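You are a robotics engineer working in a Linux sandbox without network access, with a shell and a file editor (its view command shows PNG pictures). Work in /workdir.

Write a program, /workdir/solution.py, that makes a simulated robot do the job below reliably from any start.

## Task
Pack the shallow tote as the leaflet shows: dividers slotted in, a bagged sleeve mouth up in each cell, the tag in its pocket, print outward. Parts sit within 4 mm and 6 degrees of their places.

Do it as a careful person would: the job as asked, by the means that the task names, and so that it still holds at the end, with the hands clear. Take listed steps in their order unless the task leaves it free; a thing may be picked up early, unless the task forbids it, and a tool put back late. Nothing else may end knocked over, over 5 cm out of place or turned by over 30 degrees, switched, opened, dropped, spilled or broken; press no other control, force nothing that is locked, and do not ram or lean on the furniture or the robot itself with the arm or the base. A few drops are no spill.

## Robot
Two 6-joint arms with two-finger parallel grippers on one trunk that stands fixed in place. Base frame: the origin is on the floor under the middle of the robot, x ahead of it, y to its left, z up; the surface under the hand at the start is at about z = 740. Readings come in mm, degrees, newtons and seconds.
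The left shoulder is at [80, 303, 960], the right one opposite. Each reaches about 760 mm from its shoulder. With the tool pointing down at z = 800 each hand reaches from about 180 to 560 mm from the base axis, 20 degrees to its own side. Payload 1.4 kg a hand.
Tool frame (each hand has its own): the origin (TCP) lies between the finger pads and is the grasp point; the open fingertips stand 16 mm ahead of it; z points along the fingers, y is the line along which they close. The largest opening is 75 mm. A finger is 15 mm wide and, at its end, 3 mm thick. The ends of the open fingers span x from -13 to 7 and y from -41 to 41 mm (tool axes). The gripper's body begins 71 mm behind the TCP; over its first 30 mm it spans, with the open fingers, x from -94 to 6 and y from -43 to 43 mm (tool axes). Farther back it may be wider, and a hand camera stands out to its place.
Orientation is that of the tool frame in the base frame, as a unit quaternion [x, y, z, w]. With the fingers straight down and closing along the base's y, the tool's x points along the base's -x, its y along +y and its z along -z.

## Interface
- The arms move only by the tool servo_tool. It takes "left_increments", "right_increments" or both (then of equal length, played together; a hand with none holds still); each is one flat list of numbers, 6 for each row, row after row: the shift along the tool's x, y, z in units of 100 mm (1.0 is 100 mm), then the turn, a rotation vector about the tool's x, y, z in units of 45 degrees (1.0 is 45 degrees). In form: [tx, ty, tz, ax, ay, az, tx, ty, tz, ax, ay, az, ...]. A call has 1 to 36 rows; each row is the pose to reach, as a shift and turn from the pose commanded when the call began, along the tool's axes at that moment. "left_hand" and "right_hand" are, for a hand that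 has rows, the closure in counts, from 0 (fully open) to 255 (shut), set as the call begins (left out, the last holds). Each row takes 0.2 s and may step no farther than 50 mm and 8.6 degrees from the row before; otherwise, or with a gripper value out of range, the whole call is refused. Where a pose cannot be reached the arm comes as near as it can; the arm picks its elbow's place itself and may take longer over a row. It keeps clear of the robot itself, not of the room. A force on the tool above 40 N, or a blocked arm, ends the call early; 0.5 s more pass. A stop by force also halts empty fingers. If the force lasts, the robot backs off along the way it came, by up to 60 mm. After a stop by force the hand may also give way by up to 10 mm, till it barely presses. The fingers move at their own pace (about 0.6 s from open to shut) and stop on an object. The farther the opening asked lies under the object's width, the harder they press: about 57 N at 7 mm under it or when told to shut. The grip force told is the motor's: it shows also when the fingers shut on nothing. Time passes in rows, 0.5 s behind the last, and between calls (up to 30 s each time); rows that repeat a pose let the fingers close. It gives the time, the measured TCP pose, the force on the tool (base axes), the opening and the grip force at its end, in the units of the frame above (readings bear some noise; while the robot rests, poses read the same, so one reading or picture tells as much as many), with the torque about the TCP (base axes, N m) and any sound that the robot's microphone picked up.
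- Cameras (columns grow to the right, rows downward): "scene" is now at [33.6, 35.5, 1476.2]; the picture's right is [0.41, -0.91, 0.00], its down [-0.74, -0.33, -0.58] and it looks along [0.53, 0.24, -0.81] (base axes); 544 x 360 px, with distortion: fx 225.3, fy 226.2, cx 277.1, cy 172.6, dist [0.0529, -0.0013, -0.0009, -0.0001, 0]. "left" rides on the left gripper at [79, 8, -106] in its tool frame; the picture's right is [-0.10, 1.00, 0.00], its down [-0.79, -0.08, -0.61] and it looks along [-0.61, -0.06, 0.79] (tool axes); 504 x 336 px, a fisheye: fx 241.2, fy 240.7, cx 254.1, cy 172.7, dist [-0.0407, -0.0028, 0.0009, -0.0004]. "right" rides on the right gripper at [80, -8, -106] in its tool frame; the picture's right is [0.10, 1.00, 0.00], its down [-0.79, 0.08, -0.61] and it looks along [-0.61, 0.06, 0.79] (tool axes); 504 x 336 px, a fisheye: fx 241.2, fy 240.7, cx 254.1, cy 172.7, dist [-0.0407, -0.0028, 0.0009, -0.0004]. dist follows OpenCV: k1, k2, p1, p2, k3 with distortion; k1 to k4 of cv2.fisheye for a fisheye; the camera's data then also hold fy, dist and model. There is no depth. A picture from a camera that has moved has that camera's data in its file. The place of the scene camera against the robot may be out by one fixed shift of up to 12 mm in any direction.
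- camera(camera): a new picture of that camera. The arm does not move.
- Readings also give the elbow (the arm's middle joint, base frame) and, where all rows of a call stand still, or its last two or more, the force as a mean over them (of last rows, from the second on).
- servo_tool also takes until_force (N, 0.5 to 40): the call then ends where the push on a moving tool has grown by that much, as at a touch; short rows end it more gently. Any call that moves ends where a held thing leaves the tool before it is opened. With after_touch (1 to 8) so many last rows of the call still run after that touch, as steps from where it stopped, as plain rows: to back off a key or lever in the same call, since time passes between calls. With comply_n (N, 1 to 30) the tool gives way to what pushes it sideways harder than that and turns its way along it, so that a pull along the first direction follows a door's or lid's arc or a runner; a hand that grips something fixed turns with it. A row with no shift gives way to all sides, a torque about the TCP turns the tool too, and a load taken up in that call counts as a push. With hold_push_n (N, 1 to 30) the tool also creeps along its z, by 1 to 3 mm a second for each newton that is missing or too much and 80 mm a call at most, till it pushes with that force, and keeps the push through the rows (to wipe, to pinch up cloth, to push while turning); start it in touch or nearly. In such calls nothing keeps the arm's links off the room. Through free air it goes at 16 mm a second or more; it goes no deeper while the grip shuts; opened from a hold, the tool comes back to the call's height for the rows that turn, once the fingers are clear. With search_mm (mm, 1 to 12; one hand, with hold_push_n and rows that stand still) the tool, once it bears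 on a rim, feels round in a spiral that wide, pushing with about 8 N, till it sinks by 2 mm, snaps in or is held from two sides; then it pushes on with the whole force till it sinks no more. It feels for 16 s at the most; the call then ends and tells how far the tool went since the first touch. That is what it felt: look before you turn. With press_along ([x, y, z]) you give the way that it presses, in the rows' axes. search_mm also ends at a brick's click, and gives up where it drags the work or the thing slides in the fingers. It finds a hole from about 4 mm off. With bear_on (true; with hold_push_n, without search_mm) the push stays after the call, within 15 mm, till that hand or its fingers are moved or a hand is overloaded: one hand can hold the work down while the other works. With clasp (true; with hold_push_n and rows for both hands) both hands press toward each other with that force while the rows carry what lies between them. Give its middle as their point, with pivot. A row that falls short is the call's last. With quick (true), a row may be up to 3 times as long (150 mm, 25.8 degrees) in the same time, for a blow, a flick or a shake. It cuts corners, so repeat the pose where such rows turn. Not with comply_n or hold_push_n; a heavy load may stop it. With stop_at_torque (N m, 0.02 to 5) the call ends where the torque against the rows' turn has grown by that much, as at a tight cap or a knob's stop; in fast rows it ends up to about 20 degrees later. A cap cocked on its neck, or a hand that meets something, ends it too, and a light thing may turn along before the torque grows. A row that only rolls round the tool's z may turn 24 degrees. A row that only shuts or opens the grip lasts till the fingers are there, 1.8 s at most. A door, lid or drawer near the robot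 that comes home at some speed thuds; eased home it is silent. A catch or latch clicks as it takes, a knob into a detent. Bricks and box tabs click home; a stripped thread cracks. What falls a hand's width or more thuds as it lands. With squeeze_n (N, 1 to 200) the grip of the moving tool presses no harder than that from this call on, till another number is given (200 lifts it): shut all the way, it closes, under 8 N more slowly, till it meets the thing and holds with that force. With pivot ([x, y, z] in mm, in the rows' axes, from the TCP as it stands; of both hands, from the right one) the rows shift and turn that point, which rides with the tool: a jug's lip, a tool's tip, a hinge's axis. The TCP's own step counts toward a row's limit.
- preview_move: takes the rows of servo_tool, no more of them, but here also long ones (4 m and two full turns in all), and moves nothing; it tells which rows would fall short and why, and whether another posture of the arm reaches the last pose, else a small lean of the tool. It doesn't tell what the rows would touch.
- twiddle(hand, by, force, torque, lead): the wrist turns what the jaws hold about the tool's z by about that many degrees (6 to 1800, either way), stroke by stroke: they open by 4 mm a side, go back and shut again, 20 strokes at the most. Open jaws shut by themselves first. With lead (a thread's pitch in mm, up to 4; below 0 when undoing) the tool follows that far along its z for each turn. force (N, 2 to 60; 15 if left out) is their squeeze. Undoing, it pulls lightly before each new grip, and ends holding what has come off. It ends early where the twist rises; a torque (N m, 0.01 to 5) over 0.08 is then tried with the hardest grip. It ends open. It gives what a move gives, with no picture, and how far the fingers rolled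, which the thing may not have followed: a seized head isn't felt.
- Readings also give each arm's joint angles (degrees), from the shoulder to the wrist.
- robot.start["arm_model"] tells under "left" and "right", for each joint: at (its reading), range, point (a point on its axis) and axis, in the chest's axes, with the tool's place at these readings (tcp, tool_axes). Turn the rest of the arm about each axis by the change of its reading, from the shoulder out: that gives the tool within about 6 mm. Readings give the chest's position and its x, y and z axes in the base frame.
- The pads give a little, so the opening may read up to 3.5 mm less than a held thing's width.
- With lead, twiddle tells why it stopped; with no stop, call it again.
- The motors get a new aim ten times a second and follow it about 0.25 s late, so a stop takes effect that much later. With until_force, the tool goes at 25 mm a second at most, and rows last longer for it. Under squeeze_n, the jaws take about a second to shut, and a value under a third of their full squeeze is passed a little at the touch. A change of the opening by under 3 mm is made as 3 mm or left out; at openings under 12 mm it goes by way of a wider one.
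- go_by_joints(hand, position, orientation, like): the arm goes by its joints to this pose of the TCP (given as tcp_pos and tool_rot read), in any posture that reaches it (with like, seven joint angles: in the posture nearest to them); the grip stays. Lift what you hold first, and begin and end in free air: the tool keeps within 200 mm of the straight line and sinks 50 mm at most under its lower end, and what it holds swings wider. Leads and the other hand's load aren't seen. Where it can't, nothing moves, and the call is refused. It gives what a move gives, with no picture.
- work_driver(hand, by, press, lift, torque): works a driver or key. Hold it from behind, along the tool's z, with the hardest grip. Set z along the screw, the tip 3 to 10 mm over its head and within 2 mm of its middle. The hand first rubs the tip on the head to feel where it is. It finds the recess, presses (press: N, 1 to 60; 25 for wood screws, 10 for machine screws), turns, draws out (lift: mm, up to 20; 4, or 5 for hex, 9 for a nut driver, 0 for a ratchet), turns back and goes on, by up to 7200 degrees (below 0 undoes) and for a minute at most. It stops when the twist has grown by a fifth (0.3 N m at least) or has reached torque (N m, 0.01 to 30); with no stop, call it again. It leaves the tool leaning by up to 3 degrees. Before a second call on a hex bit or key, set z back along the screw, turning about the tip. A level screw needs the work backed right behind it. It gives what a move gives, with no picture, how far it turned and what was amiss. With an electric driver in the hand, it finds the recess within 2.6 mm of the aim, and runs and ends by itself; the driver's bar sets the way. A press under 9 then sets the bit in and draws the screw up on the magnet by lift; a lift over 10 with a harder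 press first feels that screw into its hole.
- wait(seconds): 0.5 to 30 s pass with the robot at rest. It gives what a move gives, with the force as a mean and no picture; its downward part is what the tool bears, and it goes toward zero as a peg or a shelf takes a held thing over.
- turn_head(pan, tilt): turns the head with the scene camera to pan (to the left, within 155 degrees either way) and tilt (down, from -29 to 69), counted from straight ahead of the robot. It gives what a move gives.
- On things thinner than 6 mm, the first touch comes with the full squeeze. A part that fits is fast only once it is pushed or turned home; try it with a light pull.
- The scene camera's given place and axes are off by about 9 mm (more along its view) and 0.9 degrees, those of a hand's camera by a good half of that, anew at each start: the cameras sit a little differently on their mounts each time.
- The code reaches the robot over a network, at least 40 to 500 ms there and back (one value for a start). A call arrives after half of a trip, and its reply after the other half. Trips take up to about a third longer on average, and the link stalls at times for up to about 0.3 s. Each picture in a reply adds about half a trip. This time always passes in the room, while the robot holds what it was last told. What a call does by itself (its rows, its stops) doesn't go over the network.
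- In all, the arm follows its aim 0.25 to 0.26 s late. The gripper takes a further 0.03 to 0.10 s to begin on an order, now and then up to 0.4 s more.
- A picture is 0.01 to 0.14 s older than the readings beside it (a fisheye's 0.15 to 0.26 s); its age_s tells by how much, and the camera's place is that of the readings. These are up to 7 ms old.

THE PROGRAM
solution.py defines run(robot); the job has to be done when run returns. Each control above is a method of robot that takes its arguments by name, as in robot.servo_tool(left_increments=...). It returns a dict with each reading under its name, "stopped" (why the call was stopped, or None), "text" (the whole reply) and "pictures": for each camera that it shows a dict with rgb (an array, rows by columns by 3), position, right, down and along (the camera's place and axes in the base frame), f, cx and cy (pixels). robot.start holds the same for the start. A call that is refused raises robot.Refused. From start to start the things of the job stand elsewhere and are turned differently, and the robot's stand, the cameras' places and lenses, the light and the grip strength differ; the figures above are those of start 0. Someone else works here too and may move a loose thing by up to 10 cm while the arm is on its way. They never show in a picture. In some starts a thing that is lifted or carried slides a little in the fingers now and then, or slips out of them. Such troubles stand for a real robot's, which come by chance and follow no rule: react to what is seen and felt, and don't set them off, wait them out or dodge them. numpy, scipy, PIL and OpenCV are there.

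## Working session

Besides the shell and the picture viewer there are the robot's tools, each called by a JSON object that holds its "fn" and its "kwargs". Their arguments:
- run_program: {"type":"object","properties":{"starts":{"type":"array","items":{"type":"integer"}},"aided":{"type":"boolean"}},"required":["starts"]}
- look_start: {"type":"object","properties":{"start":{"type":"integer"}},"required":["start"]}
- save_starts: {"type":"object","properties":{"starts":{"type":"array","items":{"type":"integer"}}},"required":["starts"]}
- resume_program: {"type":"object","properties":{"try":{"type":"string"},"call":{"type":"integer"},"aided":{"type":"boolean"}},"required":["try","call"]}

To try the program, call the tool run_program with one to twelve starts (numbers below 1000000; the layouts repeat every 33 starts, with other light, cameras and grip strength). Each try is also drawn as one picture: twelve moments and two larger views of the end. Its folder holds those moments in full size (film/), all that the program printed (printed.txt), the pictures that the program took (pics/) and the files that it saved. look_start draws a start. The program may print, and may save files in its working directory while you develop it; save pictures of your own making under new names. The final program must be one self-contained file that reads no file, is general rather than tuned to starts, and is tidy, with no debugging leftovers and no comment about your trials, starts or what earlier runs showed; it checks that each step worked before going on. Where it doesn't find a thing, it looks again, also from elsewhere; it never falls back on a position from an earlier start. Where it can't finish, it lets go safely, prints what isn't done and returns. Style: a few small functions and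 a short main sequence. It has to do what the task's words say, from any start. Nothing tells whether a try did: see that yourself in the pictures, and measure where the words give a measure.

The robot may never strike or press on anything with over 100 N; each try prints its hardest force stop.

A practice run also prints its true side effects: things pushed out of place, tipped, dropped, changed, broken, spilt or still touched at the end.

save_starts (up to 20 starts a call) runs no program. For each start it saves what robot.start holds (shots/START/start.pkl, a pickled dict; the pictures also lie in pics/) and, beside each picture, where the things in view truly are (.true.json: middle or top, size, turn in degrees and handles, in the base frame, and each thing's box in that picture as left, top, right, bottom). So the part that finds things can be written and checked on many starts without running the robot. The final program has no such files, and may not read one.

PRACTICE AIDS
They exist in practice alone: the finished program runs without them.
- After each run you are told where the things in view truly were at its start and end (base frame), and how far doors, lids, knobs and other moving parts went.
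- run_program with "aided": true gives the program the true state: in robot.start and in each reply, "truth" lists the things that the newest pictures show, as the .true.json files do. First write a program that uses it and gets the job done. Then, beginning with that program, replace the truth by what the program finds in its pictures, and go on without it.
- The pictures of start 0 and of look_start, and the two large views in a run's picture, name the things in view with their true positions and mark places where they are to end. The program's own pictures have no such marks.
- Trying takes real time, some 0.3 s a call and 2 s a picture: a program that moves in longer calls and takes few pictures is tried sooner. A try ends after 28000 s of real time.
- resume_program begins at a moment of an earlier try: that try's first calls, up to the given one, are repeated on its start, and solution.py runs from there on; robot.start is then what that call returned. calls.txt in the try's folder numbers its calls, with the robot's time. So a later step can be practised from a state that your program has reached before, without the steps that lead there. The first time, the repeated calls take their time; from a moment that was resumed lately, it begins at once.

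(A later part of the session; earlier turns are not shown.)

```bash
cd /workdir; cat src/e_find.py src/f_bench.py src/g_survey.py
```

```text
# ---------------------------------------------------------------- finding things afresh

MAP_X, MAP_Y, MAP_STEP = np.arange(130., 830., 2.), np.arange(-640., 800., 2.), 2.
MAP = grid(MAP_X, MAP_Y).reshape(len(MAP_X), len(MAP_Y), 2)


def top_view(shot, camera, clear, height):
    """The picture and its clear part, redrawn on a level map at this height over the table."""
    points = np.concatenate([MAP, np.full(MAP.shape[:2] + (1,), TABLE + height)], -1)
    pixels = shot.project(apply(inv(camera), points))
    return sample(shot.rgb, pixels), sample(clear, pixels) > .99


def blob_places(mask, length, width):
    """(x, y, yaw) of the blobs in a map, the one most like a given rectangle first."""
    mask = cv2.morphologyEx(mask.astype(np.uint8), cv2.MORPH_CLOSE, np.ones((5, 5), np.uint8))
    blobs = []
    for contour in cv2.findContours(mask, cv2.RETR_EXTERNAL, cv2.CHAIN_APPROX_SIMPLE)[0]:
        corners = cv2.boxPoints(cv2.minAreaRect(contour))[:, ::-1] * MAP_STEP + MAP[0, 0]
        short, long = sorted(np.diff(corners[:3], axis=0), key=norm)
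        misfit = abs(norm(long) - length) + abs(norm(short) - width)
        if misfit < length / 2:
            blobs.append((misfit, [*corners.mean(0), angle_of(*long)]))
    return [np.array(place) for _, place in sorted(blobs)]


def tote_guesses(shot, camera):
    rgb, clear = top_view(shot, camera, shot.clear, .75 * RIM)
    return blob_places(clear & (is_blue(rgb) > 0), 315., 215.)[:2]


def relief(image):
    """How far a map stands out from its wider surroundings."""
    return blur(image, 1.) - cv2.medianBlur(np.clip(image + .5, 0, 255).astype(np.uint8), 45)


def stand_guesses(shot, camera):
    """Where the stand may be, going by the yellow divider in it."""
    rgb, clear = top_view(shot, camera, shot.clear, 42.)
    places = blob_places(clear & (yellowness(rgb) > 20.) & (relief(yellowness(rgb)) > 12.), LONG.size[X], 20.)[:3]
    return [np.r_[(on_table(place + [0, 0, flip]) @ inv(LONG.clip))[:2, 3], place[2] + flip] for place in places for flip in (0, 180)]


def table_front(shot, camera, nearest):
    """x of the table's edge: the first long line on the robot's side of the nearest thing."""
    tones = blur(np.log(top_view(shot, camera, shot.clear, 0.)[0] + 20.), 1.)
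    steps = norm(np.gradient(tones, axis=0), axis=-1)
    columns = np.flatnonzero(abs(MAP_Y - 50.) < 400.)
    rows = np.arange(len(MAP_X))[:, None, None] + np.linspace(-.06, .06, 13)[:, None] * MAP_Y[columns] / MAP_STEP
    line = np.percentile(steps[np.clip(rows.round().astype(int), 0, len(MAP_X) - 1), columns], 30, axis=-1).max(1)
    strong = (line > max(.012, 4 * np.median(line))) & (MAP_X < nearest + 5.)
    if not strong.any():
        return nearest
    return MAP_X[(line * (abs(MAP_X - MAP_X[strong].max() + 8.) < 12.)).argmax()]


def leaflet_front(shot, camera, clear, tote):
    """The least x of the long edges behind the tote at which something pale begins, or 0."""
    rgb, clear = top_view(shot, camera, clear, 0.)
    tones = np.log(rgb + 20.)
    steps = (np.roll(tones, -4, 0) - np.roll(tones, 4, 0)).min(-1)
    edges = (steps > .15) & np.roll(clear, -4, 0) & np.roll(clear, 4, 0) & (MAP[..., X] > tote[X]) & (abs(MAP[..., Y] - tote[Y]) < 350.)
    boxes = cv2.connectedComponentsWithStats(edges.astype(np.uint8))[2][1:]
    return min([MAP_X[row] for _, row, width, _, _ in boxes if width * MAP_STEP > 120.], default=0.)


def sleeve_spots(shot, camera, clear, tote):
    """(x, y, strength) of the small pale spots on the table that the tote stands on, the strongest first."""
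    rgb, clear = top_view(shot, camera, clear, SLEEVE_HEIGHT / 2)
    tones = np.log(rgb + 20.)
    table = np.median(tones[clear & (is_blue(rgb) == 0) & (abs(norm(MAP - tote[:2], axis=-1) - 200.) < 40.)], 0)
    grey = np.ptp(blur(tones, 2.) - table, axis=-1) < .2
    pale = blur(np.clip(relief(100. * tones.mean(-1) - 300.), 0., 20.) * (clear & grey), 6.)
    (xx, xy), (_, yy) = (np.gradient(part) for part in np.gradient(pale))
    roundness = -36. * ((xx + yy) / 2 + np.hypot((xx - yy) / 2, xy))
    ring = turn(Z, np.arange(0., 360., 10.))[:, :2, 0] * 44. / MAP_STEP
    spots = []
    for cell in np.argwhere((pale == cv2.dilate(pale, np.ones((21, 21), np.uint8))) & (pale > 5.)):
        around = sample(tones, (cell + ring)[:, ::-1]) - table
        level = around.mean(1)
        plain = (np.ptp(around, axis=1) < .12) & (abs(level - np.median(level)) < .15) & (abs(level - .1) < .5)
        spots.append([*MAP[tuple(cell)], plain.mean() * np.sqrt(pale[tuple(cell)] * max(roundness[tuple(cell)], 0.))])
    spots = np.array(spots).reshape(-1, 3)
    return spots[np.argsort(-spots[:, 2])]


def pocket_evidence(shot, pose):
    """Blue just outside the tote's outline on its -y side, less that on its +y side, in pixels."""
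    eye, evidence = inv(pose)[:3, 3], 0.
    for side in (-1, 1):
        points = grid(np.arange(-38., 39., 2.), [107. * side], np.arange(8., 52., 2.))
        rays = points + (eye - points) * np.linspace(-.4, .6, 200)[:, None, None]
        behind = ((abs(rays[..., :2]) < TOTE_HALF + 2.5).all(-1) & (abs(rays[..., Z] - RIM / 2) < RIM / 2 + 2.)).any(0)
        pixels = shot.project(apply(pose, points))
        seen = ~behind & (sample(shot.clear, pixels) > .99)
        evidence -= side * (seen * (sample(is_blue(shot.rgb).astype(np.float32), pixels) / 50. - 1.)).sum()
    return evidence


# ---------------------------------------------------------------- room to move

Block = namedtuple('Block', 'pose half rounding')
ARM_RADII = np.array([65., 60., 60., 60., 70., 40., 50.])


def block(pose, low, high, rounding=0.):
    low, high = np.array(low, float), np.array(high, float)
    return Block(pose @ shift(*(low + high) / 2), (high - low) / 2, rounding)


def part_block(part, pose):
    x, y, height = part.size * [.5, .5, 1.]
    return block(pose, [-x, -y, -height], [x, y, 0.], y)


def tote_blocks(tote, steps):
    """The tote's walls and pocket, and the parts of these steps in their seats."""
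    corners = ([TOTE_INSIDE[X], -TOTE_FOOT[Y], 0.], [-TOTE_FOOT[X], TOTE_INSIDE[Y], 0.])
    walls = [block(tote @ turn(Z, flip), corner, [*TOTE_FOOT, RIM]) for flip in (0., 180.) for corner in corners]
    return walls + [block(tote, [-45., -109., 0.], [45., -97., 51.])] + [part_block(part, tote @ seat) for part, seat in steps]


def gripper_balls(opening):
    """Centres and radii of balls that fill the fingers, the gripper's body and its camera."""
    z = np.array([14.5, 8., 1., -6., -14., -23., -33., -44., -55.])
    radius = np.interp(-z, [-14., 2., 14., 30., 55.], [1.2, 2.6, 3.7, 7., 12.])
    back = np.interp(-z, [-13., 5., 20., 70.], [-4.7, -19.9, -29.3, -65.])
    fingers = [np.c_[x, side * (opening / 2 + radius), z, radius] for x in np.linspace(7. - radius, back + radius, 4) for side in (1, -1)]
    body = grid([-72., -44., -16.], [-22., 22.], [-92.], [22.])
    return np.vstack(fingers + [body, [[35., 0., -118., 18.], [79., -10., -110., 20.], [79., 10., -110., 20.]]])


def clearance(tools, opening, blocks):
    """The gripper's distance from the nearest block, for each tool pose."""
    balls = gripper_balls(opening)
    nearest = np.full(tools.shape[:-2], np.inf)
    for pose, half, rounding in blocks:
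        beyond = abs(apply(inv(pose) @ tools, balls[:, :3])) - half + [rounding, rounding, 0.]
        level = norm(np.maximum(beyond[..., :2], 0.), axis=-1) + np.minimum(beyond[..., :2].max(-1), 0.) - rounding
        gap = np.hypot(np.maximum(level, 0.), np.maximum(beyond[..., Z], 0.)) + np.minimum(np.maximum(level, beyond[..., Z]), 0.)
        nearest = np.minimum(nearest, (gap - balls[:, 3]).min(-1))
    return nearest


def hidden(blocks, eye, points):
    """Which of the points a block hides from the eye."""
    poses, halves = inv(np.array([b.pose for b in blocks])), np.array([b.half for b in blocks])[:, None] - .6
    start, end = apply(poses, [eye]), apply(poses, points)
    crossings = np.array([(side * halves - start) / (end - start + 1e-9) for side in (-1, 1)])
    enter, leave = crossings.min(0).max(-1), crossings.max(0).min(-1)
    return ((enter < leave) & (enter < 1.) & (leave > 0.)).any(0)


def arm_balls(hand, tool):
    """Centres of the balls that cover an arm, from the elbow to the fingers."""
    _, elbow, wrist, flange, _ = arm_frames(hand, inverse(hand, tool)[0])
    links = np.stack([elbow, (elbow + wrist) / 2, wrist, flange], -3)[..., :3, 3]
    return np.concatenate([links, apply(tool, [[-40., 0., -95.], [70., 0., -115.], [-10., 0., -25.]])], -2)


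def arms_gap(hand, tools, other_tools):
    own, other = arm_balls(hand, tools), arm_balls(OTHER[hand], other_tools)
    return (norm(own[..., None, :] - other[..., None, :, :], axis=-1) - ARM_RADII[:, None] - ARM_RADII).min((-1, -2))


def arm_hulls(hand, tool, opening):
    """Point sets whose hulls cover an arm in another camera's picture."""
    cubes = [centre + box_points([-45.] * 3, [45.] * 3) for centre in arm_balls(hand, tool)[:4]]
    gripper = gripper_hulls(opening) + [box_points([-70., -35., -170.], [100., 35., -95.])]
    return [np.vstack(cubes[:3]), np.vstack(cubes[2:])] + [apply(tool, points) for points in gripper]


# ---------------------------------------------------------------- the robot at its table

class Bench:
    """The robot, what it knows of the table before it, and how far the job has come."""

    def __init__(self, robot):
        self.robot, self.belief = robot, Belief(robot.start)
        self.arms = {hand: Arm(robot, self.belief, hand) for hand in HANDS}
        self.done, self.loose, self.missed = 0, [], []
        self.holder = self.held = self.tracked = None
        self.front = self.back = None

    @property
    def tote(self):
        return self.belief.pose('tote')

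    @property
    def grasp(self):
        """The holding tool's pose in the frame of what it holds."""
        return inv(self.belief.pose('part')) @ self.arms[self.holder].tool

    def waiting(self):
        """The flat parts that are still in the stand."""
        return [part for part, _ in STEPS[self.done:] if part is not SLEEVE and part is not self.held]

    def sleeves_hand(self):
        """The hand on whose side the sleeves lie."""
        return 'left' if sum(spot[Y] for spot in self.loose) >= 0. else 'right'

    def stand_blocks(self, without=None):
        stand = self.belief.pose('stand')
        return [block(stand, [*-STAND_HALF, 0.], [*STAND_HALF, STAND_TOP])] + [
            part_block(part, stand @ part.clip) for part in self.waiting() if part is not without]

    def sleeve_blocks(self, without=None):
        return [part_block(SLEEVE, upright_sleeve(spot)) for spot in self.loose if spot is not without]

    def blocks(self, without=None):
        return tote_blocks(self.tote, STEPS[:self.done]) + self.stand_blocks(without) + self.sleeve_blocks(without)

    def look(self, camera):
        """A new picture, with the robot's own arms masked."""
        shot = Shot(camera, self.robot.camera(camera=camera)['pictures'][camera])
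        hulls = []
        for hand, arm in self.arms.items():
            own = [apply(arm.tool, points) for points in gripper_hulls(arm.opening)]
            hulls += own if hand == camera else arm_hulls(hand, arm.tool, arm.opening)
        shot.clear = shot.without([apply(inv(self.belief.camera(shot)), points) for points in hulls])
        return shot

    def model(self, name):
        return {'tote': TOTE_MODEL, 'stand': stand_model(self.waiting()), 'part': self.tracked and self.tracked.model}[name]

    def track(self, part, anchor, pose, sigma):
        self.tracked = part
        self.belief.track(anchor, pose, sigma)

    def see(self, shot, name):
        """Fits those edges of a thing that nothing hides. Tells if it was found."""
        pose, model = self.belief.pose(name), self.model(name)
        blocks = self.blocks() + ([part_block(self.held, self.belief.pose('part'))] if self.held and name != 'part' else [])

        def edges(eye):
            rows = model.edges(eye)
            return rows[~hidden(blocks, apply(pose, eye), apply(pose, rows[:, :3]))]

        return self.belief.observe(shot, name, model._replace(edges=edges), .5 if name == 'tote' else .3)

    def find(self, shot, name):
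        """Sees the tote or the stand about where it was."""
        for doubt in (.3, 8.):
            self.belief.loosen(name, [doubt, doubt, doubt / 3])
            if self.see(shot, name):
                return
        raise Trouble(f'the {name} is not where it was')

    def travel(self, hand, goal):
        """Goes to a pose over the things on the table, sending the other arm away if it is in the way."""
        arm, other = self.arms[hand], self.arms[OTHER[hand]]
        height = TRAVEL_HEIGHT + (30. if self.holder == hand and self.held is TAG else 0.)
        poses = route(hand, arm.tool, goal, height)
        if arms_gap(hand, poses, other.tool).min() < 15. and self.holder != other.hand:
            other.rest()
        arm.follow(poses)

    def close_on(self, hand, part, pose, grasp):
        """Grips the part that stands at this pose, and follows it from then on."""
        arm = self.arms[hand]
        arm.grip(0.)
        if not part.size[Y] - 4. < arm.opening < part.size[Y] + 3. or arm.opening < 1.:
            raise Trouble(f'the {part.name} was not gripped')
        off_centre = untwist(grasp @ inv(arm.tool) @ pose) * [1, 0, 1, 0, 1, 0]
        self.track(part, hand, inv(grasp) @ twist(off_centre), [2., .3, 2., .4, 1., .3])
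        self.holder, self.held = hand, part

    def carry(self, poses, step=SLOW, free=True):
        """Takes the held part through these poses in the tote's frame."""
        self.arms[self.holder].move(self.tote @ np.array(poses) @ self.grasp, step, free)

    def release(self, rise):
        arm = self.arms[self.holder]
        arm.grip(loose_grip(self.held))
        self.holder = self.held = None
        arm.rise(rise)


# ---------------------------------------------------------------- looking round

HEAD_POSES = ((8., 56.), (24., 52.), (-10., 52.))


def calibrate(bench):
    """Finds how each hand's camera sits, from the fingers in its picture."""
    for hand, arm in bench.arms.items():
        bench.belief.observe(Shot(hand, bench.robot.start['pictures'][hand]), hand, finger_model(arm.opening), .3)


def look_across(bench, hand, pose, keep_clear_of=()):
    """Takes a hand's camera to where it sees a frame's origin from near by and about along its y. Tells if it could."""
    heading, angle, distance = grid(np.arange(0., 360., 10.), [30., 40., 50.], [300., 360., 420., 480.]).T
    sight = downward(heading, angle)[:, :3, Z]
    eyes = pose[:3, 3] - distance[:, None] * sight
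    tools = shift(*eyes.T) @ downward(heading, angle - 18.) @ shift(*-bench.belief.mount[hand][:3, 3])
    others = np.array([bench.arms[OTHER[hand]].tool, *keep_clear_of])
    usable = (room(hand, tools) > 15.) & (norm(eyes[:, :2], axis=1) > 200.) & (eyes[:, X] > 100.)
    usable &= arms_gap(hand, tools[:, None], others).min(1) > 25.
    for index in np.argsort(-(abs(sight @ pose[:3, Y]) + .2) / distance):
        if usable[index] and arms_gap(hand, route(hand, bench.arms[hand].tool, tools[index]), others[0]).min() > 15.:
            bench.travel(hand, tools[index])
            return True
    return False


def best_guess(bench, shot, name, guesses):
    """Takes the guess at a thing's place from which the most of its outline is found. Tells if it held."""
    def found(guess):
        trial = copy.deepcopy(bench.belief)
        trial.reset(name, guess, [12., 12., 3.])
        fit = trial.fit(shot, name, bench.model(name))
        return fit.found * fit.share

    if len(guesses):
        before = copy.deepcopy(bench.belief)
        bench.belief.reset(name, max(guesses, key=found), [12., 12., 3.])
        if bench.belief.observe(shot, name, bench.model(name), .4):
            return True
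        bench.belief.mean, bench.belief.cov = before.mean, before.cov
    return False


def find_tote(bench, shot):
    """Finds the tote afresh. Of its two turns, the one nearer to its last is taken."""
    guesses = tote_guesses(shot, bench.belief.camera(shot))
    return best_guess(bench, shot, 'tote', [guess + [0., 0., 180. * (abs(wrap(guess[2] - bench.belief['tote'][2])) > 90.)] for guess in guesses])


def find_stand(bench, shot):
    """Finds the stand by the yellow divider or, once that is out, round its last place."""
    if bench.done == 0 and not bench.held:
        return best_guess(bench, shot, 'stand', stand_guesses(shot, bench.belief.camera(shot)))
    steps, last = np.arange(-105., 106., 30.), bench.belief['stand']
    return best_guess(bench, shot, 'stand', [last]) or best_guess(bench, shot, 'stand', last + grid(steps, steps, [-10., 0., 10.]))


def find_pocket(bench, overview):
    """Turns the tote's frame so that the pocket is toward -y, looking from the sides until that is plain."""
    evidence = pocket_evidence(overview, bench.belief.relative(overview, 'tote')[0])
    for hand in ('left', 'right'):
        if (hand == 'left' or abs(evidence) < 300.) and look_across(bench, hand, bench.tote):
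            shot = bench.look(hand)
            if bench.see(shot, 'tote'):
                evidence += pocket_evidence(shot, bench.belief.relative(shot, 'tote')[0])
            bench.arms[hand].rest()
    if evidence < 0:
        bench.belief.mean[bench.belief.index['tote']] += [0., 0., 180.]


def open_table(bench, shot):
    """The clear part of a picture, less the tote and the stand."""
    stand = apply(bench.belief.pose('stand'), box_points([*-STAND_HALF - 5., 0.], [*STAND_HALF + 5., 48.]))
    tote = apply(bench.tote, box_points([*-TOTE_HALF, 0.], [*TOTE_HALF, RIM]))
    return shot.without([apply(inv(bench.belief.camera(shot)), points) for points in (stand, tote)])


def outline(half, count=2):
    """Points round a level rectangle."""
    steps = np.linspace(-1., 1., count)
    return np.vstack([grid(steps, [-1., 1.], [0.]), grid([-1., 1.], steps, [0.])]) * [*half, 0.]


def find_bounds(bench, shot):
    """Finds between which x the tote may stand."""
    camera, tote = bench.belief.camera(shot), apply(bench.tote, outline(TOTE_HALF))[:, X]
    bench.front = table_front(shot, camera, min(*tote, *apply(bench.belief.pose('stand'), outline(STAND_HALF))[:, X]))
    bench.back = max(*tote, leaflet_front(shot, camera, open_table(bench, shot), bench.belief['tote']) - 25.)


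def find_sleeves(bench, shot):
    """Lists the likeliest spots of the sleeves that are still on the table."""
    spots = [spot for spot in sleeve_spots(shot, bench.belief.camera(shot), open_table(bench, shot), bench.belief['tote'])
             if spot[X] > bench.front and min(norm(spot[:2] - arm_base(hand)[:2]) for hand in HANDS) < 710.]
    spots.sort(key=lambda spot: -spot[2] / (1. + sum(norm(spot[:2] - missed) < 25. for missed in bench.missed)))
    count = sum(step.part is SLEEVE for step in STEPS[bench.done:]) - (bench.held is SLEEVE)
    bench.loose = [spot[:2] for spot in spots[:count]]


def survey(bench):
    """Finds the things on the table with the head's camera, turning it if they are not found."""
    for hand in HANDS:
        bench.travel(hand, rest_pose(hand))
    for pan, tilt in HEAD_POSES:
        bench.robot.turn_head(pan=pan, tilt=tilt)
        shot = bench.look('scene')
        if find_tote(bench, shot) and find_stand(bench, shot):
            if bench.front is None:
                find_pocket(bench, shot)
                find_bounds(bench, shot)
            return find_sleeves(bench, shot)
    raise Trouble('the tote and the stand were not both found')
```

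```bash
cd /workdir; cat src/h_plan.py src/i_job.py; cat dev/log.py
```

```text
# ---------------------------------------------------------------- choosing how to take and to place a part

Way = namedtuple('Way', 'hand grasp seat merit')
Pick = namedtuple('Pick', 'hand grasp spot yaw merit')
ENOUGH_ROOM, AMPLE_ROOM = 12., 24.
FLAT_OPENING, SLEEVE_OPENING, WALL_OPENING = 24., 70., 32.
YAWS = np.arange(0., 360., 15.)


def loose_grip(part):
    """An opening that just frees a part."""
    return part.size[Y] + 10.


def room_over(hand, tools, height=70.):
    """The room to reach a pose and to rise from it."""
    return np.minimum(room(hand, tools), room(hand, shift(z=height) @ tools))


def ways(bench, index):
    """The ways to do a step that keep the gripper clear of things, wherever the tote may stand."""
    part, seat = STEPS[index]
    holding = bench.holder and index == bench.done
    seats, options = seat @ turn(Z, part.turns), np.array([bench.grasp]) if holding else part.grasps
    gaps = clearance(seats[:, None] @ options, loose_grip(part), tote_blocks(np.eye(4), STEPS[:index]))
    found = []
    for hand in [bench.holder] if holding else HANDS:
        usable, merits = gaps > min(1.5, gaps.max() - 1.), 5. * np.minimum(gaps, 8.)
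        if part is not SLEEVE and not holding:
            picks = bench.belief.pose('stand') @ part.clip @ options
            reach = room_over(hand, picks, 45.)
            usable &= (reach > ENOUGH_ROOM) & (clearance(picks, FLAT_OPENING, bench.stand_blocks(part)) > 2.)
            merits += np.minimum(reach, 40.)
        found += [Way(hand, options[j], seats[i], merits[i, j]) for i, j in np.argwhere(usable)]
    return found


def ranked_ways(bench):
    """The ways to do the next step with the tote where it is, the best first."""
    rated = [(room_over(way.hand, bench.tote @ way.seat @ way.grasp), way) for way in ways(bench, bench.done)]
    rated.sort(key=lambda pair: -min(pair[0], 50.) - pair[1].merit)
    return [way for reach, way in rated if reach > ENOUGH_ROOM]


def sleeve_pick(bench, hand, grasp, spot):
    """How best to reach a sleeve's spot with this grasp, or None."""
    tools = upright_sleeve(spot, YAWS) @ grasp
    reach = room_over(hand, tools, 60.)
    if reach.max() > ENOUGH_ROOM:
        gap = clearance(tools, SLEEVE_OPENING, bench.blocks(without=spot))
        off_line = abs(wrap(YAWS - angle_of(*spot - arm_base(hand)[:2])))
        merit = np.where((reach > ENOUGH_ROOM) & (gap > 3.), np.minimum(reach, 40.) + 3. * np.minimum(gap, 15.) - .1 * off_line, -np.inf)
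        if merit.max() > -np.inf:
            return Pick(hand, grasp, spot, YAWS[merit.argmax()], merit.max())


def direct_pick(bench):
    """A pick that ends in the next cell. The sleeves farthest from the sleeves' hand go first."""
    options = list({(way.hand, way.grasp.tobytes()): way for way in ranked_ways(bench)}.values())
    base = arm_base(bench.sleeves_hand())[:2]
    for least_merit in (55., 0.):
        for spot in sorted(bench.loose, key=lambda spot: -norm(spot - base)):
            picks = [sleeve_pick(bench, way.hand, way.grasp, spot) for way in options]
            picks = [pick for pick in picks if pick and pick.merit > least_merit]
            if picks:
                return max(picks, key=lambda pick: pick.merit)


def table_picks(bench, spot):
    """The ways to take a sleeve that is only to be set down elsewhere on the table, the best first."""
    picks = [sleeve_pick(bench, hand, grasp, spot) for hand in HANDS for grasp in TABLE_GRASPS]
    return sorted(filter(None, picks), key=lambda pick: -pick.merit + 60. * pick.grasp[Z, Z])


def parking_place(bench, hand, grasp, near, totes):
    """How to set a held sleeve down within easy reach, clear of the tote in all these poses; or None."""
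    spots = grid(np.arange(bench.front + 55., bench.back - 20., 15.), np.arange(-300., 620., 15.))
    easy = abs(norm(spots - arm_base(bench.sleeves_hand())[:2], axis=1) - 380.) < 120.
    others = np.array([spot for spot in bench.loose if spot is not near] + [[0., 0.]])
    free = np.minimum(norm(spots[:, None] - others, axis=-1).min(1) - 30., np.minimum(
        gap_to(totes, TOTE_HALF, spots).min(0), gap_to(bench.belief.pose('stand'), STAND_HALF, spots)))
    merit = 8. * np.minimum(free, 80.) - norm(spots - near, axis=1)
    for index in np.argsort(-merit):
        place = easy[index] and free[index] > 55. and sleeve_pick(bench, hand, grasp, spots[index])
        if place:
            return place


# ---------------------------------------------------------------- choosing where to drag the tote

Drag = namedtuple('Drag', 'hand grip totes')
WALL_GRIPS = np.vstack([shift(x, y, 52.) @ turn(Z, 90. * (abs(x) > 140.)) @ grasps([0.], 0., (0., 12., 24.)) for x, y in np.vstack([
    grid([-104., 104.], [-94., 94.]), grid([-34.5, 34.5], [94.]), grid([-144., 144.], [-44., 44.])])])


def gap_to(poses, half, spots):
    """Level distances of spots from a rectangle in each of these poses."""
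    beyond = abs(apply(inv(poses), np.c_[spots[:, :2], np.zeros(len(spots))])[..., :2]) - half
    return norm(np.maximum(beyond, 0.), axis=-1) + np.minimum(beyond.max(-1), 0.)


def standing_room(bench, totes, overhang=0.):
    """How far the tote is from the table's edge, the things at the back and the stand."""
    xs = apply(totes, outline(TOTE_HALF))[..., X]
    stand = gap_to(totes, TOTE_HALF, apply(bench.belief.pose('stand'), outline(STAND_HALF, 12))).min(-1)
    return np.minimum(np.minimum(xs.min(-1) - bench.front + overhang, bench.back + 8. - xs.max(-1)), stand - 22.)


def in_reach(bench, index, totes, margin):
    """Whether a step can be done with the tote in each of these poses."""
    choosing_sleeve = STEPS[index].part is SLEEVE and not (bench.holder and index == bench.done)
    reached = np.zeros(len(totes), bool)
    for way in ways(bench, index):
        if not choosing_sleeve or way.hand == bench.sleeves_hand():
            reached[~reached] = room_over(way.hand, totes[~reached] @ (way.seat @ way.grasp)) > margin
    return reached


def sleeves_in_the_way(bench, totes):
    """For each path of the tote, which of the loose sleeves it comes too near."""
    spots = np.array(bench.loose).reshape(-1, 2)
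    needed = np.minimum(gap_to(bench.tote, TOTE_HALF, spots) - 2., SLEEVE_RADIUS + 22.)
    return gap_to(totes, TOTE_HALF, spots).min(-2) < needed


def best_drag(bench, totes):
    """The hand and the grip on a wall that take the tote farthest along a path."""
    free_hands = [hand for hand in HANDS if hand != bench.holder]
    tools = totes[:, None] @ WALL_GRIPS
    gap = np.minimum(clearance(tools[0], WALL_OPENING, bench.blocks()), clearance(tools, WALL_OPENING, bench.stand_blocks()).min(0))
    reach = np.minimum.accumulate([room_over(hand, tools, 50.) for hand in free_hands], axis=1) * (gap > 2.5)
    length = (reach > ENOUGH_ROOM).sum(1)
    hand, grip = np.unravel_index((100. * length + np.clip(reach[:, -1], 0., 40.) + np.minimum(gap, 10.)).argmax(), length.shape)
    return Drag(free_hands[hand], WALL_GRIPS[grip], totes[:length[hand, grip]])


def plan_drag(bench):
    """A drag toward the place where the most of the next steps can be done for the least work."""
    changes = grid(np.arange(-210., 211., 15.), np.arange(-240., 241., 15.), np.arange(-97.5, 98., 7.5))
    changes = changes[standing_room(bench, on_table(bench.belief['tote'] + changes)) > 0.]
    worth, alive = np.zeros(len(changes)), np.ones(len(changes), bool)
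    for index in range(bench.done, len(STEPS)):
        alive[alive] = in_reach(bench, index, on_table(bench.belief['tote'] + changes[alive]), AMPLE_ROOM)
        worth += 60. * alive
    changes, worth = changes[worth > 0], (worth + 200. * alive)[worth > 0]
    paths = on_table(bench.belief['tote'] + changes[:, None] * np.linspace(0., 1., 17)[:, None])
    clear = standing_room(bench, paths, 25.).min(1) > min(standing_room(bench, bench.tote, 25.) - 2., 0.)
    effort = [120. if table_picks(bench, spot) and not bench.holder else 1e4 for spot in bench.loose]
    worth -= norm(changes[:, :2], axis=1) + 2.5 * abs(changes[:, 2]) + sleeves_in_the_way(bench, paths) @ np.array(effort)
    ranked = [index for index in np.argsort(-worth) if clear[index] and worth[index] > -5e3]
    for index in ranked[:60]:
        drag = best_drag(bench, paths[index])
        if len(drag.totes) > 5:
            return drag
    raise Trouble('the tote cannot be brought within reach')


# ---------------------------------------------------------------- watching a part

SLIDE = np.array([1.5, .1, 1.5, .1, 1., .1])


def watch(bench, cameras):
    """Sees the tote and then the part, with each of these cameras. Tells which of them saw the part."""
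    shots = [bench.look(camera) for camera in cameras]
    bench.find(shots[0], 'tote')
    for shot in shots[1:]:
        bench.see(shot, 'tote')
    for doubt in (SLIDE, 5. * SLIDE):
        bench.belief.loosen('part', doubt)
        seen = [bench.see(shot, 'part') for shot in shots[::-1]]
        if any(seen[:-1] or seen):
            return True
    return False


def misplacement(bench, pose):
    """How far the two ends of the part lie from where they would in this pose, along its axes."""
    ends = np.outer([-.5, .5], STEPS[bench.done].part.size * [1., 0., 0.])
    return abs(apply(inv(bench.tote @ pose) @ bench.belief.pose('part'), ends) - ends).max(0)


def settle(bench, pose, tolerance):
    """Corrects the held part's place until the hand's own camera sees it at this pose in the tote."""
    for _ in range(3):
        bench.find(bench.look(bench.holder), 'tote')
        if (misplacement(bench, pose) < tolerance).all():
            break
        bench.carry([pose])


# ---------------------------------------------------------------- the dividers and the tag

def take_flat(bench, hand, part, grasp):
    arm = bench.arms[hand]
    arm.grip(FLAT_OPENING)
    bench.travel(hand, shift(z=45.) @ bench.belief.pose('stand') @ part.clip @ grasp)
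    bench.find(bench.look(hand), 'stand')
    standing = bench.belief.pose('stand') @ part.clip
    arm.move([shift(z=28.) @ standing @ grasp, standing @ grasp])
    bench.close_on(hand, part, standing, grasp)
    arm.rise(40.)


def slot_in(bench, seat):
    """Sets one end of the divider against its wall, lowers the other end and slides the divider home."""
    length, _, height = bench.held.size
    end = np.sign(bench.grasp[X, 3])
    corner = shift(end * length / 2, 0., -height)

    def entering(along, above_floor, rise):
        return seat @ corner @ shift(end * along, 0., above_floor) @ turn(Y, end * np.degrees(rise / length)) @ inv(corner)

    above_rim, below_rim = RIM - FLOOR + 5., RIM - FLOOR - 5.
    bench.carry([entering(-6., above_rim, 16.)])
    settle(bench, entering(-6., above_rim, 16.), [2.5, 2., 3.])
    bench.carry([entering(-6., below_rim, 16.), entering(4., below_rim, 16.), entering(4., below_rim, 0.)], 4., free=False)
    settle(bench, entering(0., below_rim, 0.), [10., 1.6, 10.])
    bench.carry([entering(1., below_rim - 12., 0.), entering(0., -4., 0.)], 5., free=False)


def slide_into_pocket(bench, seat):
    """Sets the tag's foot against the tote's rim and slides it down the wall."""
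    bench.carry([shift(0., -6., RIM - 3.) @ seat])
    settle(bench, shift(0., -6., RIM - 3.) @ seat, [1.5, 2., 3.])
    bench.carry([shift(0., -6., RIM - 12.) @ seat, shift(0., 2.5, RIM - 12.) @ seat, shift(0., 2., RIM - 24.) @ seat], 4., free=False)
    bench.carry([shift(z=-3.) @ seat], 5., free=False)


def insert_flat(bench, seat):
    """Puts the held divider or tag in its seat, with the other cameras looking on, and lets go of it there."""
    hand, part, over_seat = bench.holder, bench.held, shift(z=RIM + 16.) @ seat
    bench.travel(hand, bench.tote @ over_seat @ bench.grasp)
    bench.find(bench.look(hand), 'tote')
    helped = look_across(bench, OTHER[hand], bench.tote @ shift(z=15.) @ seat, [bench.tote @ seat @ bench.grasp])
    cameras = [hand, 'scene'] + [OTHER[hand]] * helped
    for _ in range(4):
        watch(bench, cameras)
        (slide_into_pocket if part is TAG else slot_in)(bench, seat)
        watch(bench, cameras)
        if (misplacement(bench, seat) < [8., 4.5, 8.]).all():
            return bench.release(55.)
        bench.carry([shift(z=30.) @ inv(bench.tote) @ bench.belief.pose('part'), over_seat], free=False)
    raise Trouble(f'the {part.name} does not go into its seat')


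def place_flat(bench):
    if not bench.held:
        way = ranked_ways(bench)[0]
        take_flat(bench, way.hand, STEPS[bench.done].part, way.grasp)
    insert_flat(bench, ranked_ways(bench)[0].seat)


# ---------------------------------------------------------------- the sleeves

def take_sleeve(bench, pick):
    arm, standing = bench.arms[pick.hand], upright_sleeve(pick.spot, pick.yaw)
    arm.grip(SLEEVE_OPENING)
    bench.travel(pick.hand, shift(z=60.) @ standing @ pick.grasp)
    bench.loose = [spot for spot in bench.loose if spot is not pick.spot]
    bench.track(SLEEVE, None, standing, [8., 8., 1.5, .5, .5, .01])
    for height in (22., 0.):
        if not bench.see(bench.look(pick.hand), 'part'):
            bench.missed.append(pick.spot)
            raise Trouble('a sleeve is not where it was')
        standing = shift(*bench.belief.pose('part')[:3, 3]) @ turn(Z, pick.yaw)
        arm.move([shift(z=height) @ standing @ pick.grasp])
    if norm((arm.tool - standing @ pick.grasp)[:3, 3]) > 2.5:
        arm.move([standing @ pick.grasp])
    bench.close_on(pick.hand, SLEEVE, standing, pick.grasp)


def park_sleeve(bench, spots, totes):
    """Moves one of these sleeves to a free place within easy reach."""
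    for spot in spots:
        for pick in table_picks(bench, spot):
            place = parking_place(bench, pick.hand, pick.grasp, spot, totes)
            if place:
                take_sleeve(bench, pick)
                return set_down(bench, place)
    raise Trouble('no sleeve can be moved to a better place')


def set_down(bench, place):
    hand, standing = bench.holder, upright_sleeve(place.spot, place.yaw) @ bench.grasp
    bench.travel(hand, shift(z=30.) @ standing)
    bench.arms[hand].move([shift(z=4.) @ standing, shift(z=-4.) @ standing], free=False)
    bench.release(45.)
    bench.loose.append(place.spot)


def set_in_cell(bench, seat):
    """Stands the held sleeve in the middle of its cell, and takes it again for as long as it is seen off the middle."""
    hand, grasp = bench.holder, bench.grasp
    bench.travel(hand, bench.tote @ shift(z=RIM + 8.) @ seat @ grasp)
    watch(bench, [hand])
    bench.carry([shift(z=RIM - 8.) @ seat, shift(z=4.) @ seat])
    for retakes in range(3, -1, -1):
        settle(bench, shift(z=4.) @ seat, [1.1, 1.1, 4.])
        bench.carry([shift(z=-3.) @ seat], 3., free=False)
        bench.release(55.)
        bench.track(SLEEVE, 'tote', seat, [3., 3., .5, .2, .2, .01])
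        shot = bench.look(hand)
        bench.find(shot, 'tote')
        if not bench.see(shot, 'part'):
            raise Trouble('a sleeve does not stand in its cell')
        if norm(misplacement(bench, seat)[:2]) < 2.3 or not retakes:
            return
        bench.arms[hand].move([bench.belief.pose('part') @ grasp])
        bench.close_on(hand, SLEEVE, bench.belief.pose('part'), grasp)
        bench.carry([shift(z=6.) @ inv(bench.tote) @ bench.belief.pose('part'), shift(z=4.) @ seat])


def place_sleeve(bench):
    if not bench.held:
        if not direct_pick(bench):
            park_sleeve(bench, bench.loose, bench.tote[None])
        take_sleeve(bench, direct_pick(bench))
    set_in_cell(bench, ranked_ways(bench)[0].seat)


# ---------------------------------------------------------------- the tote

def drag_tote(bench, drag):
    arm = bench.arms[drag.hand]
    arm.grip(WALL_OPENING)
    bench.travel(drag.hand, shift(z=50.) @ bench.tote @ drag.grip)
    bench.find(bench.look(drag.hand), 'tote')
    arm.move([shift(z=30.) @ bench.tote @ drag.grip, bench.tote @ drag.grip])
    arm.grip(0.)
    if not 7. < arm.opening < 16.:
        raise Trouble("the tote's rim was not gripped")
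    arm.follow(drag.totes[1:] @ drag.grip, free=False)
    tote = arm.tool @ inv(drag.grip)
    bench.belief.reset('tote', [*tote[:2, 3], angle_of(*tote[:2, X])], [4., 4., 2.])
    arm.grip(WALL_OPENING)
    arm.rise(50.)
    bench.find(bench.look(drag.hand), 'tote')


def bring_within_reach(bench):
    """Drags the tote, after clearing its way, until the next step can be done."""
    for _ in range(10):
        if in_reach(bench, bench.done, bench.tote[None], ENOUGH_ROOM)[0]:
            return
        drag = plan_drag(bench)
        in_the_way = [spot for spot, hit in zip(bench.loose, sleeves_in_the_way(bench, drag.totes)) if hit]
        if in_the_way:
            park_sleeve(bench, in_the_way, drag.totes)
        else:
            drag_tote(bench, drag)
    raise Trouble('the tote cannot be brought within reach')


# ---------------------------------------------------------------- the job

def recover(bench):
    """Frees the hands that hold nothing, raises them and looks at the table afresh."""
    if bench.holder and bench.arms[bench.holder].opening < bench.held.size[Y] / 2:
        bench.holder = bench.held = None
    for hand, arm in bench.arms.items():
        if hand != bench.holder and arm.opening < 20.:
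            arm.grip(FLAT_OPENING)
    survey(bench)


def do_step(bench):
    for attempt in range(5):
        try:
            if attempt or bench.done == 0:
                recover(bench)
            bring_within_reach(bench)
            return (place_sleeve if STEPS[bench.done].part is SLEEVE else place_flat)(bench)
        except Trouble as trouble:
            reason = trouble
    raise reason


def run(robot):
    bench = Bench(robot)
    calibrate(bench)
    try:
        while bench.done < len(STEPS):
            do_step(bench)
            bench.done += 1
    except Trouble as trouble:
        print(f'Not done: {trouble}.')
    for arm in bench.arms.values():
        arm.rest()
import pickle as _pk, time as _tm, sys as _sys
np.set_printoptions(precision=2, suppress=True, linewidth=220, formatter=dict(float=lambda v: '%g' % (round(v, 2) + 0.)))
_logf = open('log.txt', 'w')
_N = dict(shot=0, fit=0, calls=0, t0=_tm.time(), clock=0.)
def log(*a):
    print('[%d t%.0f]' % (_N['calls'], _N['clock']), *a, file=_logf, flush=True)
class _Proxy:
    def __init__(s, robot): s._r = robot; s.start = robot.start; s.Refused = robot.Refused; s.truth = robot.start.get('truth')
    def __getattr__(s, name):
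        f = getattr(s._r, name)
        def call(**k):
            _N['calls'] += 1
            r = f(**k)
            _N['clock'] = r.get('clock', _N['clock'])
            if name == 'camera':
                _N['shot'] += 1; _N['last'] = r.get('truth')
                r['pictures'][k['camera']]['n'] = _N['calls']
                _pk.dump((k['camera'], r['pictures'][k['camera']], r.get('truth')), open('shot%03d.pkl' % _N['calls'], 'wb'))
            elif r.get('stopped') or 'hear' in r.get('text', '').lower() or 'sound' in r.get('text', '').lower():
                log('REPLY', name, r.get('stopped'), '|', r['text'][:300].replace('\n', ' '), {k: v for k, v in r.items() if 'sound' in k or 'hear' in k})
            return r
        return call
_fit_edges = fit_edges
def fit_edges(shot, model, pose, prior):
    fit = _fit_edges(shot, model, pose, prior)
    _N['lastfit'] = (fit, pose, prior, model)
    return fit
_observe = Belief.observe
def _obs(self, shot, name, model, *a, **k):
    ok = _observe(self, shot, name, model, *a, **k)
    fit, pose, prior, model = _N['lastfit']
    n = shot.picture.get('n', 0); _N['fit'] += 1
    extra = self[name].round(1) if name in ('tote', 'stand') else ''
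    b = _N.get('bench')
    if name == 'part' and b and b.done < len(STEPS):
        rel = inv(self.pose('tote')) @ self.pose('part'); part, seat = STEPS[b.done]
        seats = seat @ turn(Z, part.turns); e = untwist(inv(seats) @ rel); e = e[abs(e[:, 5]).argmin()]
        extra = 'seat %s' % e.round(1) if norm(e[:2]) < 40 else 'at %s' % self.pose('part')[:3, 3].round(1)
    tr = _N.get('last') or []
    if name == 'part' and b and tr:
        P = self.pose('part') @ shift(z=-b.tracked.size[Z] / 2); c = P[:3, 3]
        t = min(tr, key=lambda t: norm(t['centre'] - c) + 1e3 * (b.tracked.name.split()[0] not in t['name']))
        to = [q for q in tr if 'blue tote' in q['name']]
        d = c - t['centre']
        if to and not isinstance(extra, str): pass
        if to and extra.startswith('seat'):
            d = d - ((self.pose('tote') @ shift(0, -4, 30))[:3, 3] - to[0]['centre']); d = P[:3, :3].T @ d
        extra += ' err %s tilt %s/%.0f' % (d.round(0), t['tilt'], np.degrees(np.arccos(min(1, P[2, 2]))))
    log('f%d' % _N['fit'], shot.camera[0], name, 'ok' if ok else 'FAIL', fit.found, '%.2f' % fit.share, fit.offset.round(1), 'm%.1f' % np.sqrt(fit.offset @ inv(prior) @ fit.offset), extra)
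    final = pose @ twist(fit.offset)
    _pk.dump(dict(n=n, name=name, ok=ok, pose=pose, prior=prior, fit=tuple(fit), edges=model.edges(inv(final)[:3, 3]), clear=np.packbits(shot.clear > .5), camera=self.camera(shot),
                  joints=dict(self.joints), mean=self.mean.copy(), feature=model.feature.__name__, tote=self.pose('tote'), done=b.done if b else 0, held=bool(b and b.held)), open('fit%03d.pkl' % _N['fit'], 'wb'))
    return ok
Belief.observe = _obs
_binit = Bench.__init__
def _bi(self, robot):
    _binit(self, robot); _N['bench'] = self
Bench.__init__ = _bi
def _traced(name):
    f = globals()[name]
    def g(*a, **k):
        log('==', name, 'step', _N['bench'].done)
        try: return f(*a, **k)
        except Trouble as t:
            log('!!', name, t); print('t%.0f' % _N['clock'], 'step', _N['bench'].done, name, t); raise
    globals()[name] = g
for _n in 'take_flat insert_flat slot_in slide_into_pocket take_sleeve set_in_cell drag_tote recover set_down plan_drag'.split():
    if _n in globals(): _traced(_n)
_follow = Arm.follow
def _fol(self, poses, free=True):
    try:
        _follow(self, poses, free)
    finally:
        e = self.tool[:3, 3] - poses[-1][:3, 3]
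        log('mv', self.hand[0], len(poses), poses[-1][:3, 3].round(0), 'miss', e.round(1), untwist(inv(poses[-1]) @ self.tool)[3:].round(1), 'room %.0f' % room(self.hand, np.array(poses)).min(), 'w', self.opening, '' if free else 'c')
Arm.follow = _fol
_grip = Arm.grip
def _gr(self, *a, **k):
    r = _grip(self, *a, **k); log('grip', self.hand, a, self.opening); return r
Arm.grip = _gr
def _score(robot):
    if robot.truth is None: return
    tr = robot.camera(camera='scene')['truth']; g = lambda n: [t for t in tr if n in t['name']]
    to = g('blue tote')
    if not to: return
    T = on_table([*to[0]['centre'][:2], to[0]['yaw']]) @ shift(0, 4.); out = []
    for part, seat in STEPS:
        c = (T @ seat @ shift(z=-part.size[Z] / 2)); ts = g(part.name)
        t = min(ts, key=lambda t: norm(t['centre'] - c[:3, 3])) if ts else None
        out.append('%.1f%s' % (norm(t['centre'] - c[:3, 3]), '/%d' % t['tilt'] if t['tilt'] else '') if t else '?')
    print('errors', ' '.join(out))
_pe = pocket_evidence
def pocket_evidence(shot, pose):
    e = _pe(shot, pose); log('pocket', shot.camera, round(float(e))); return e
if 'run' in globals():
    _run = run
    def run(robot):
        try:
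            _p = _Proxy(robot); _run(_p); _score(_p)
        finally:
            print('calls', _N['calls'], 'shots', _N['shot'], 'clock', _N['clock'], 'real %.0f' % (_tm.time() - _N['t0']))
```

```bash
cd /workdir; cat runs/010_start9/printed.txt; grep -n -v "^\[[0-9]* t[0-9]*\] mv" runs/010_start9/log.txt | head -40; grep -n "pocket\|!!" runs/*/log.txt | grep -v slide_into | cut -c1-140 | head -70
```

```text
t418 step 10 take_sleeve the sleeve was not gripped
t442 step 10 take_sleeve the sleeve was not gripped
t465 step 10 take_sleeve the sleeve was not gripped
t490 step 10 take_sleeve the sleeve was not gripped
t514 step 10 take_sleeve the sleeve was not gripped
Not done: the sleeve was not gripped.
errors 0.3 0.9 0.4 0.2 87.8 69.7 1.2 1.6 1.4 1.3 1.3 1.1 442.8
calls 298 shots 102 clock 520.8 real 353
1:[0 t0] f1 r right ok 71 0.79 [-5.7 0 5 0.2 0 0] m1.2 
2:[0 t0] f2 l left ok 85 0.94 [2 0.7 -0.7 0 0 0.1] m0.5 
3:[0 t0] == recover step 0
6:[4 t10] f3 s tote ok 177 0.99 [2.8 -7.2 -4.6 0.1 0.1 -0.6] m0.8 [406.7 -115.6 87.4]
7:[4 t10] f4 s stand ok 484 0.80 [-0.7 -4.5 1.2 -0.3 0 0] m0.6 [404.3 -384.2 1.9]
8:[4 t10] pocket scene 2
10:[7 t19] f5 l tote ok 137 0.78 [1.1 -11.5 2.5 1.2 -1.1 -1.7] m2.7 [416.4 -117.1 87.1]
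11:[7 t19] pocket left 0
14:[11 t33] f6 r tote ok 161 0.99 [-5.5 -1.1 -2.9 1.1 2.2 1.8] m1.9 [420.3 -116.3 87.3]
15:[11 t33] pocket right 0
17:[12 t39] == take_flat step 0
18:[13 t40] grip right (24.0,) 24.7
20:[15 t44] f7 r stand ok 312 0.88 [-2.2 0.9 2.6 -0.7 0.2 0.5] m2.3 [417.5 -385.3 1.9]
22:[17 t48] grip right (0.0,) 3.1
24:[18 t50] == insert_flat step 0
26:[20 t54] f8 r tote ok 77 1.00 [1.3 2.8 -0.5 0.3 0.1 0.4] m1.7 [420.9 -114 87.4]
28:[24 t61] f9 r tote ok 77 1.00 [0 -0.2 0.1 0 0 0] m0.7 [421 -114 87.4]
29:[24 t61] f10 s tote ok 54 1.00 [0 0 -0.1 0 0 0] m0.2 [421 -114 87.3]
30:[24 t61] f11 l tote ok 111 0.93 [5 3.5 -7.9 0.8 -0.7 0.3] m1.6 [422.1 -115.8 87.1]
31:[24 t61] f12 l part ok 187 0.92 [-1.8 0.1 0.2 0.5 -0.7 0.3] m1.3 seat [-4 -0.9 77.3 0.2 -0.5 -0.7] err [0 8 0] tilt 0/0
32:[24 t61] f13 s part ok 32 1.00 [0 0.1 -0.1 0 0 0] m0.3 seat [-4.1 -0.9 77.3 0.2 -0.5 -0.7] err [0 8 0] tilt 0/1
33:[24 t61] f14 r part ok 53 0.93 [0.1 0.2 -0.2 -0.6 0.2 -0.2] m1.8 seat [-4 -0.9 77.1 -0.3 -0.2 -0.9] err [0 8 0] tilt 0/0
34:[24 t61] == slot_in step 0
36:[26 t64] f15 r tote ok 72 1.00 [0.7 0.6 -0.4 0.1 -0.1 0.1] m1.1 [422.1 -116.5 87]
38:[28 t67] f16 r tote ok 67 1.00 [-0.8 1 0.2 0.1 0.2 0.1] m1.5 [422.1 -116.6 87.1]
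40:[30 t69] f17 r tote ok 66 1.00 [0.8 -0.2 0.4 -0.1 -0.1 0.1] m1.0 [422 -116.5 87.1]
42:[34 t72] f18 r tote ok 36 1.00 [0.1 0.3 0.2 0 0 0] m0.4 [422 -116.5 87.1]
43:[34 t72] f19 s tote ok 46 1.00 [-0.3 -0.2 -0.1 0 0 0] m0.4 [422.1 -116.6 87.1]
44:[34 t72] f20 l tote ok 83 0.91 [0.1 0.1 0 0 0 0] m0.4 [422 -116.5 87.1]
45:[34 t72] f21 l part ok 138 0.94 [0.4 0 1.3 0.2 -0.3 0.1] m1.0 seat [1.2 0.4 1.4 0.5 -0.4 0.2] err [1 9 1] tilt 1/1
46:[34 t72] f22 s part ok 30 1.00 [0 0 -0.1 0 0 0] m0.2 seat [1.2 0.5 1.4 0.5 -0.4 0.2] err [1 9 1] tilt 1/1
47:[34 t72] f23 r part ok 27 0.47 [0 0 0 -0.1 0 0] m0.4 seat [1.3 0.5 1.4 0.5 -0.4 0.2] err [1 9 1] tilt 1/1
48:[35 t75] grip right (np.float64(14.0),) 14.0
50:[36 t77] == take_flat step 1
51:[37 t78] grip right (24.0,) 24.2
53:[39 t82] f24 r stand ok 204 0.84 [-0.9 -0.9 -0.4 -0.2 0.2 0.2] m1.1 [417.1 -388.7 1.6]
55:[41 t86] grip right (0.0,) 3.1
57:[42 t88] == insert_flat step 1
59:[44 t91] f25 r tote ok 108 1.00 [0.9 2 -0.5 0.1 0 0.1] m1.4 [421 -117 87.1]
61:[48 t94] f26 r tote ok 109 1.00 [0.1 0.2 0.1 -0.1 0 0] m0.8 [420.6 -117.2 87.1]
runs/009_start1/log.txt:374:[271 t456] == pocket_tag step 12
runs/009_start1/log.txt:378:[274 t468] !! pocket_tag the left camera finds no place to look from
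runs/010_start0/log.txt:8:[4 t8] pocket scene -429
runs/010_start0/log.txt:11:[6 t15] pocket left 0
runs/010_start0/log.txt:35:[23 t49] !! drag_tote the tote's rim was not gripped
runs/010_start0/log.txt:305:[233 t349] !! set_in_cell the sleeve was not gripped
runs/010_start0/log.txt:317:[242 t363] !! take_sleeve a sleeve is not where it was
runs/010_start0/log.txt:334:[254 t382] !! set_in_cell the left arm stopped: stopped in row 11 (left hand): the held thing left the tool; the
runs/010_start0/log.txt:345:[262 t399] !! take_sleeve a sleeve is not where it was
runs/010_start0/log.txt:355:[269 t413] !! take_sleeve a sleeve is not where it was
runs/010_start14/log.txt:8:[4 t8] pocket scene 0
runs/010_start14/log.txt:11:[6 t16] pocket left 0
runs/010_start14/log.txt:15:[9 t31] pocket right 0
runs/010_start14/log.txt:179:[128 t228] !! take_sleeve a sleeve is not where it was
runs/010_start14/log.txt:382:[296 t476] !! set_in_cell the left arm stopped: stopped in row 4 (left hand): the held thing left the tool; the
runs/010_start2/log.txt:8:[4 t8] pocket scene -358
runs/010_start2/log.txt:11:[6 t15] pocket left 0
runs/010_start2/log.txt:342:[266 t388] !! take_sleeve a sleeve is not where it was
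runs/010_start2/log.txt:425:[334 t483] !! plan_drag the tote cannot be brought within reach
runs/010_start2/log.txt:432:[338 t492] !! plan_drag the tote cannot be brought within reach
runs/010_start2/log.txt:439:[342 t496] !! plan_drag the tote cannot be brought within reach
runs/010_start2/log.txt:446:[346 t500] !! plan_drag the tote cannot be brought within reach
runs/010_start2/log.txt:453:[350 t505] !! plan_drag the tote cannot be brought within reach
runs/010_start9/log.txt:8:[4 t10] pocket scene 2
runs/010_start9/log.txt:11:[7 t19] pocket left 0
runs/010_start9/log.txt:15:[11 t33] pocket right 0
runs/010_start9/log.txt:321:[243 t418] !! take_sleeve the sleeve was not gripped
runs/010_start9/log.txt:337:[256 t442] !! take_sleeve the sleeve was not gripped
runs/010_start9/log.txt:353:[269 t465] !! take_sleeve the sleeve was not gripped
runs/010_start9/log.txt:369:[282 t490] !! take_sleeve the sleeve was not gripped
runs/010_start9/log.txt:385:[295 t514] !! take_sleeve the sleeve was not gripped
```

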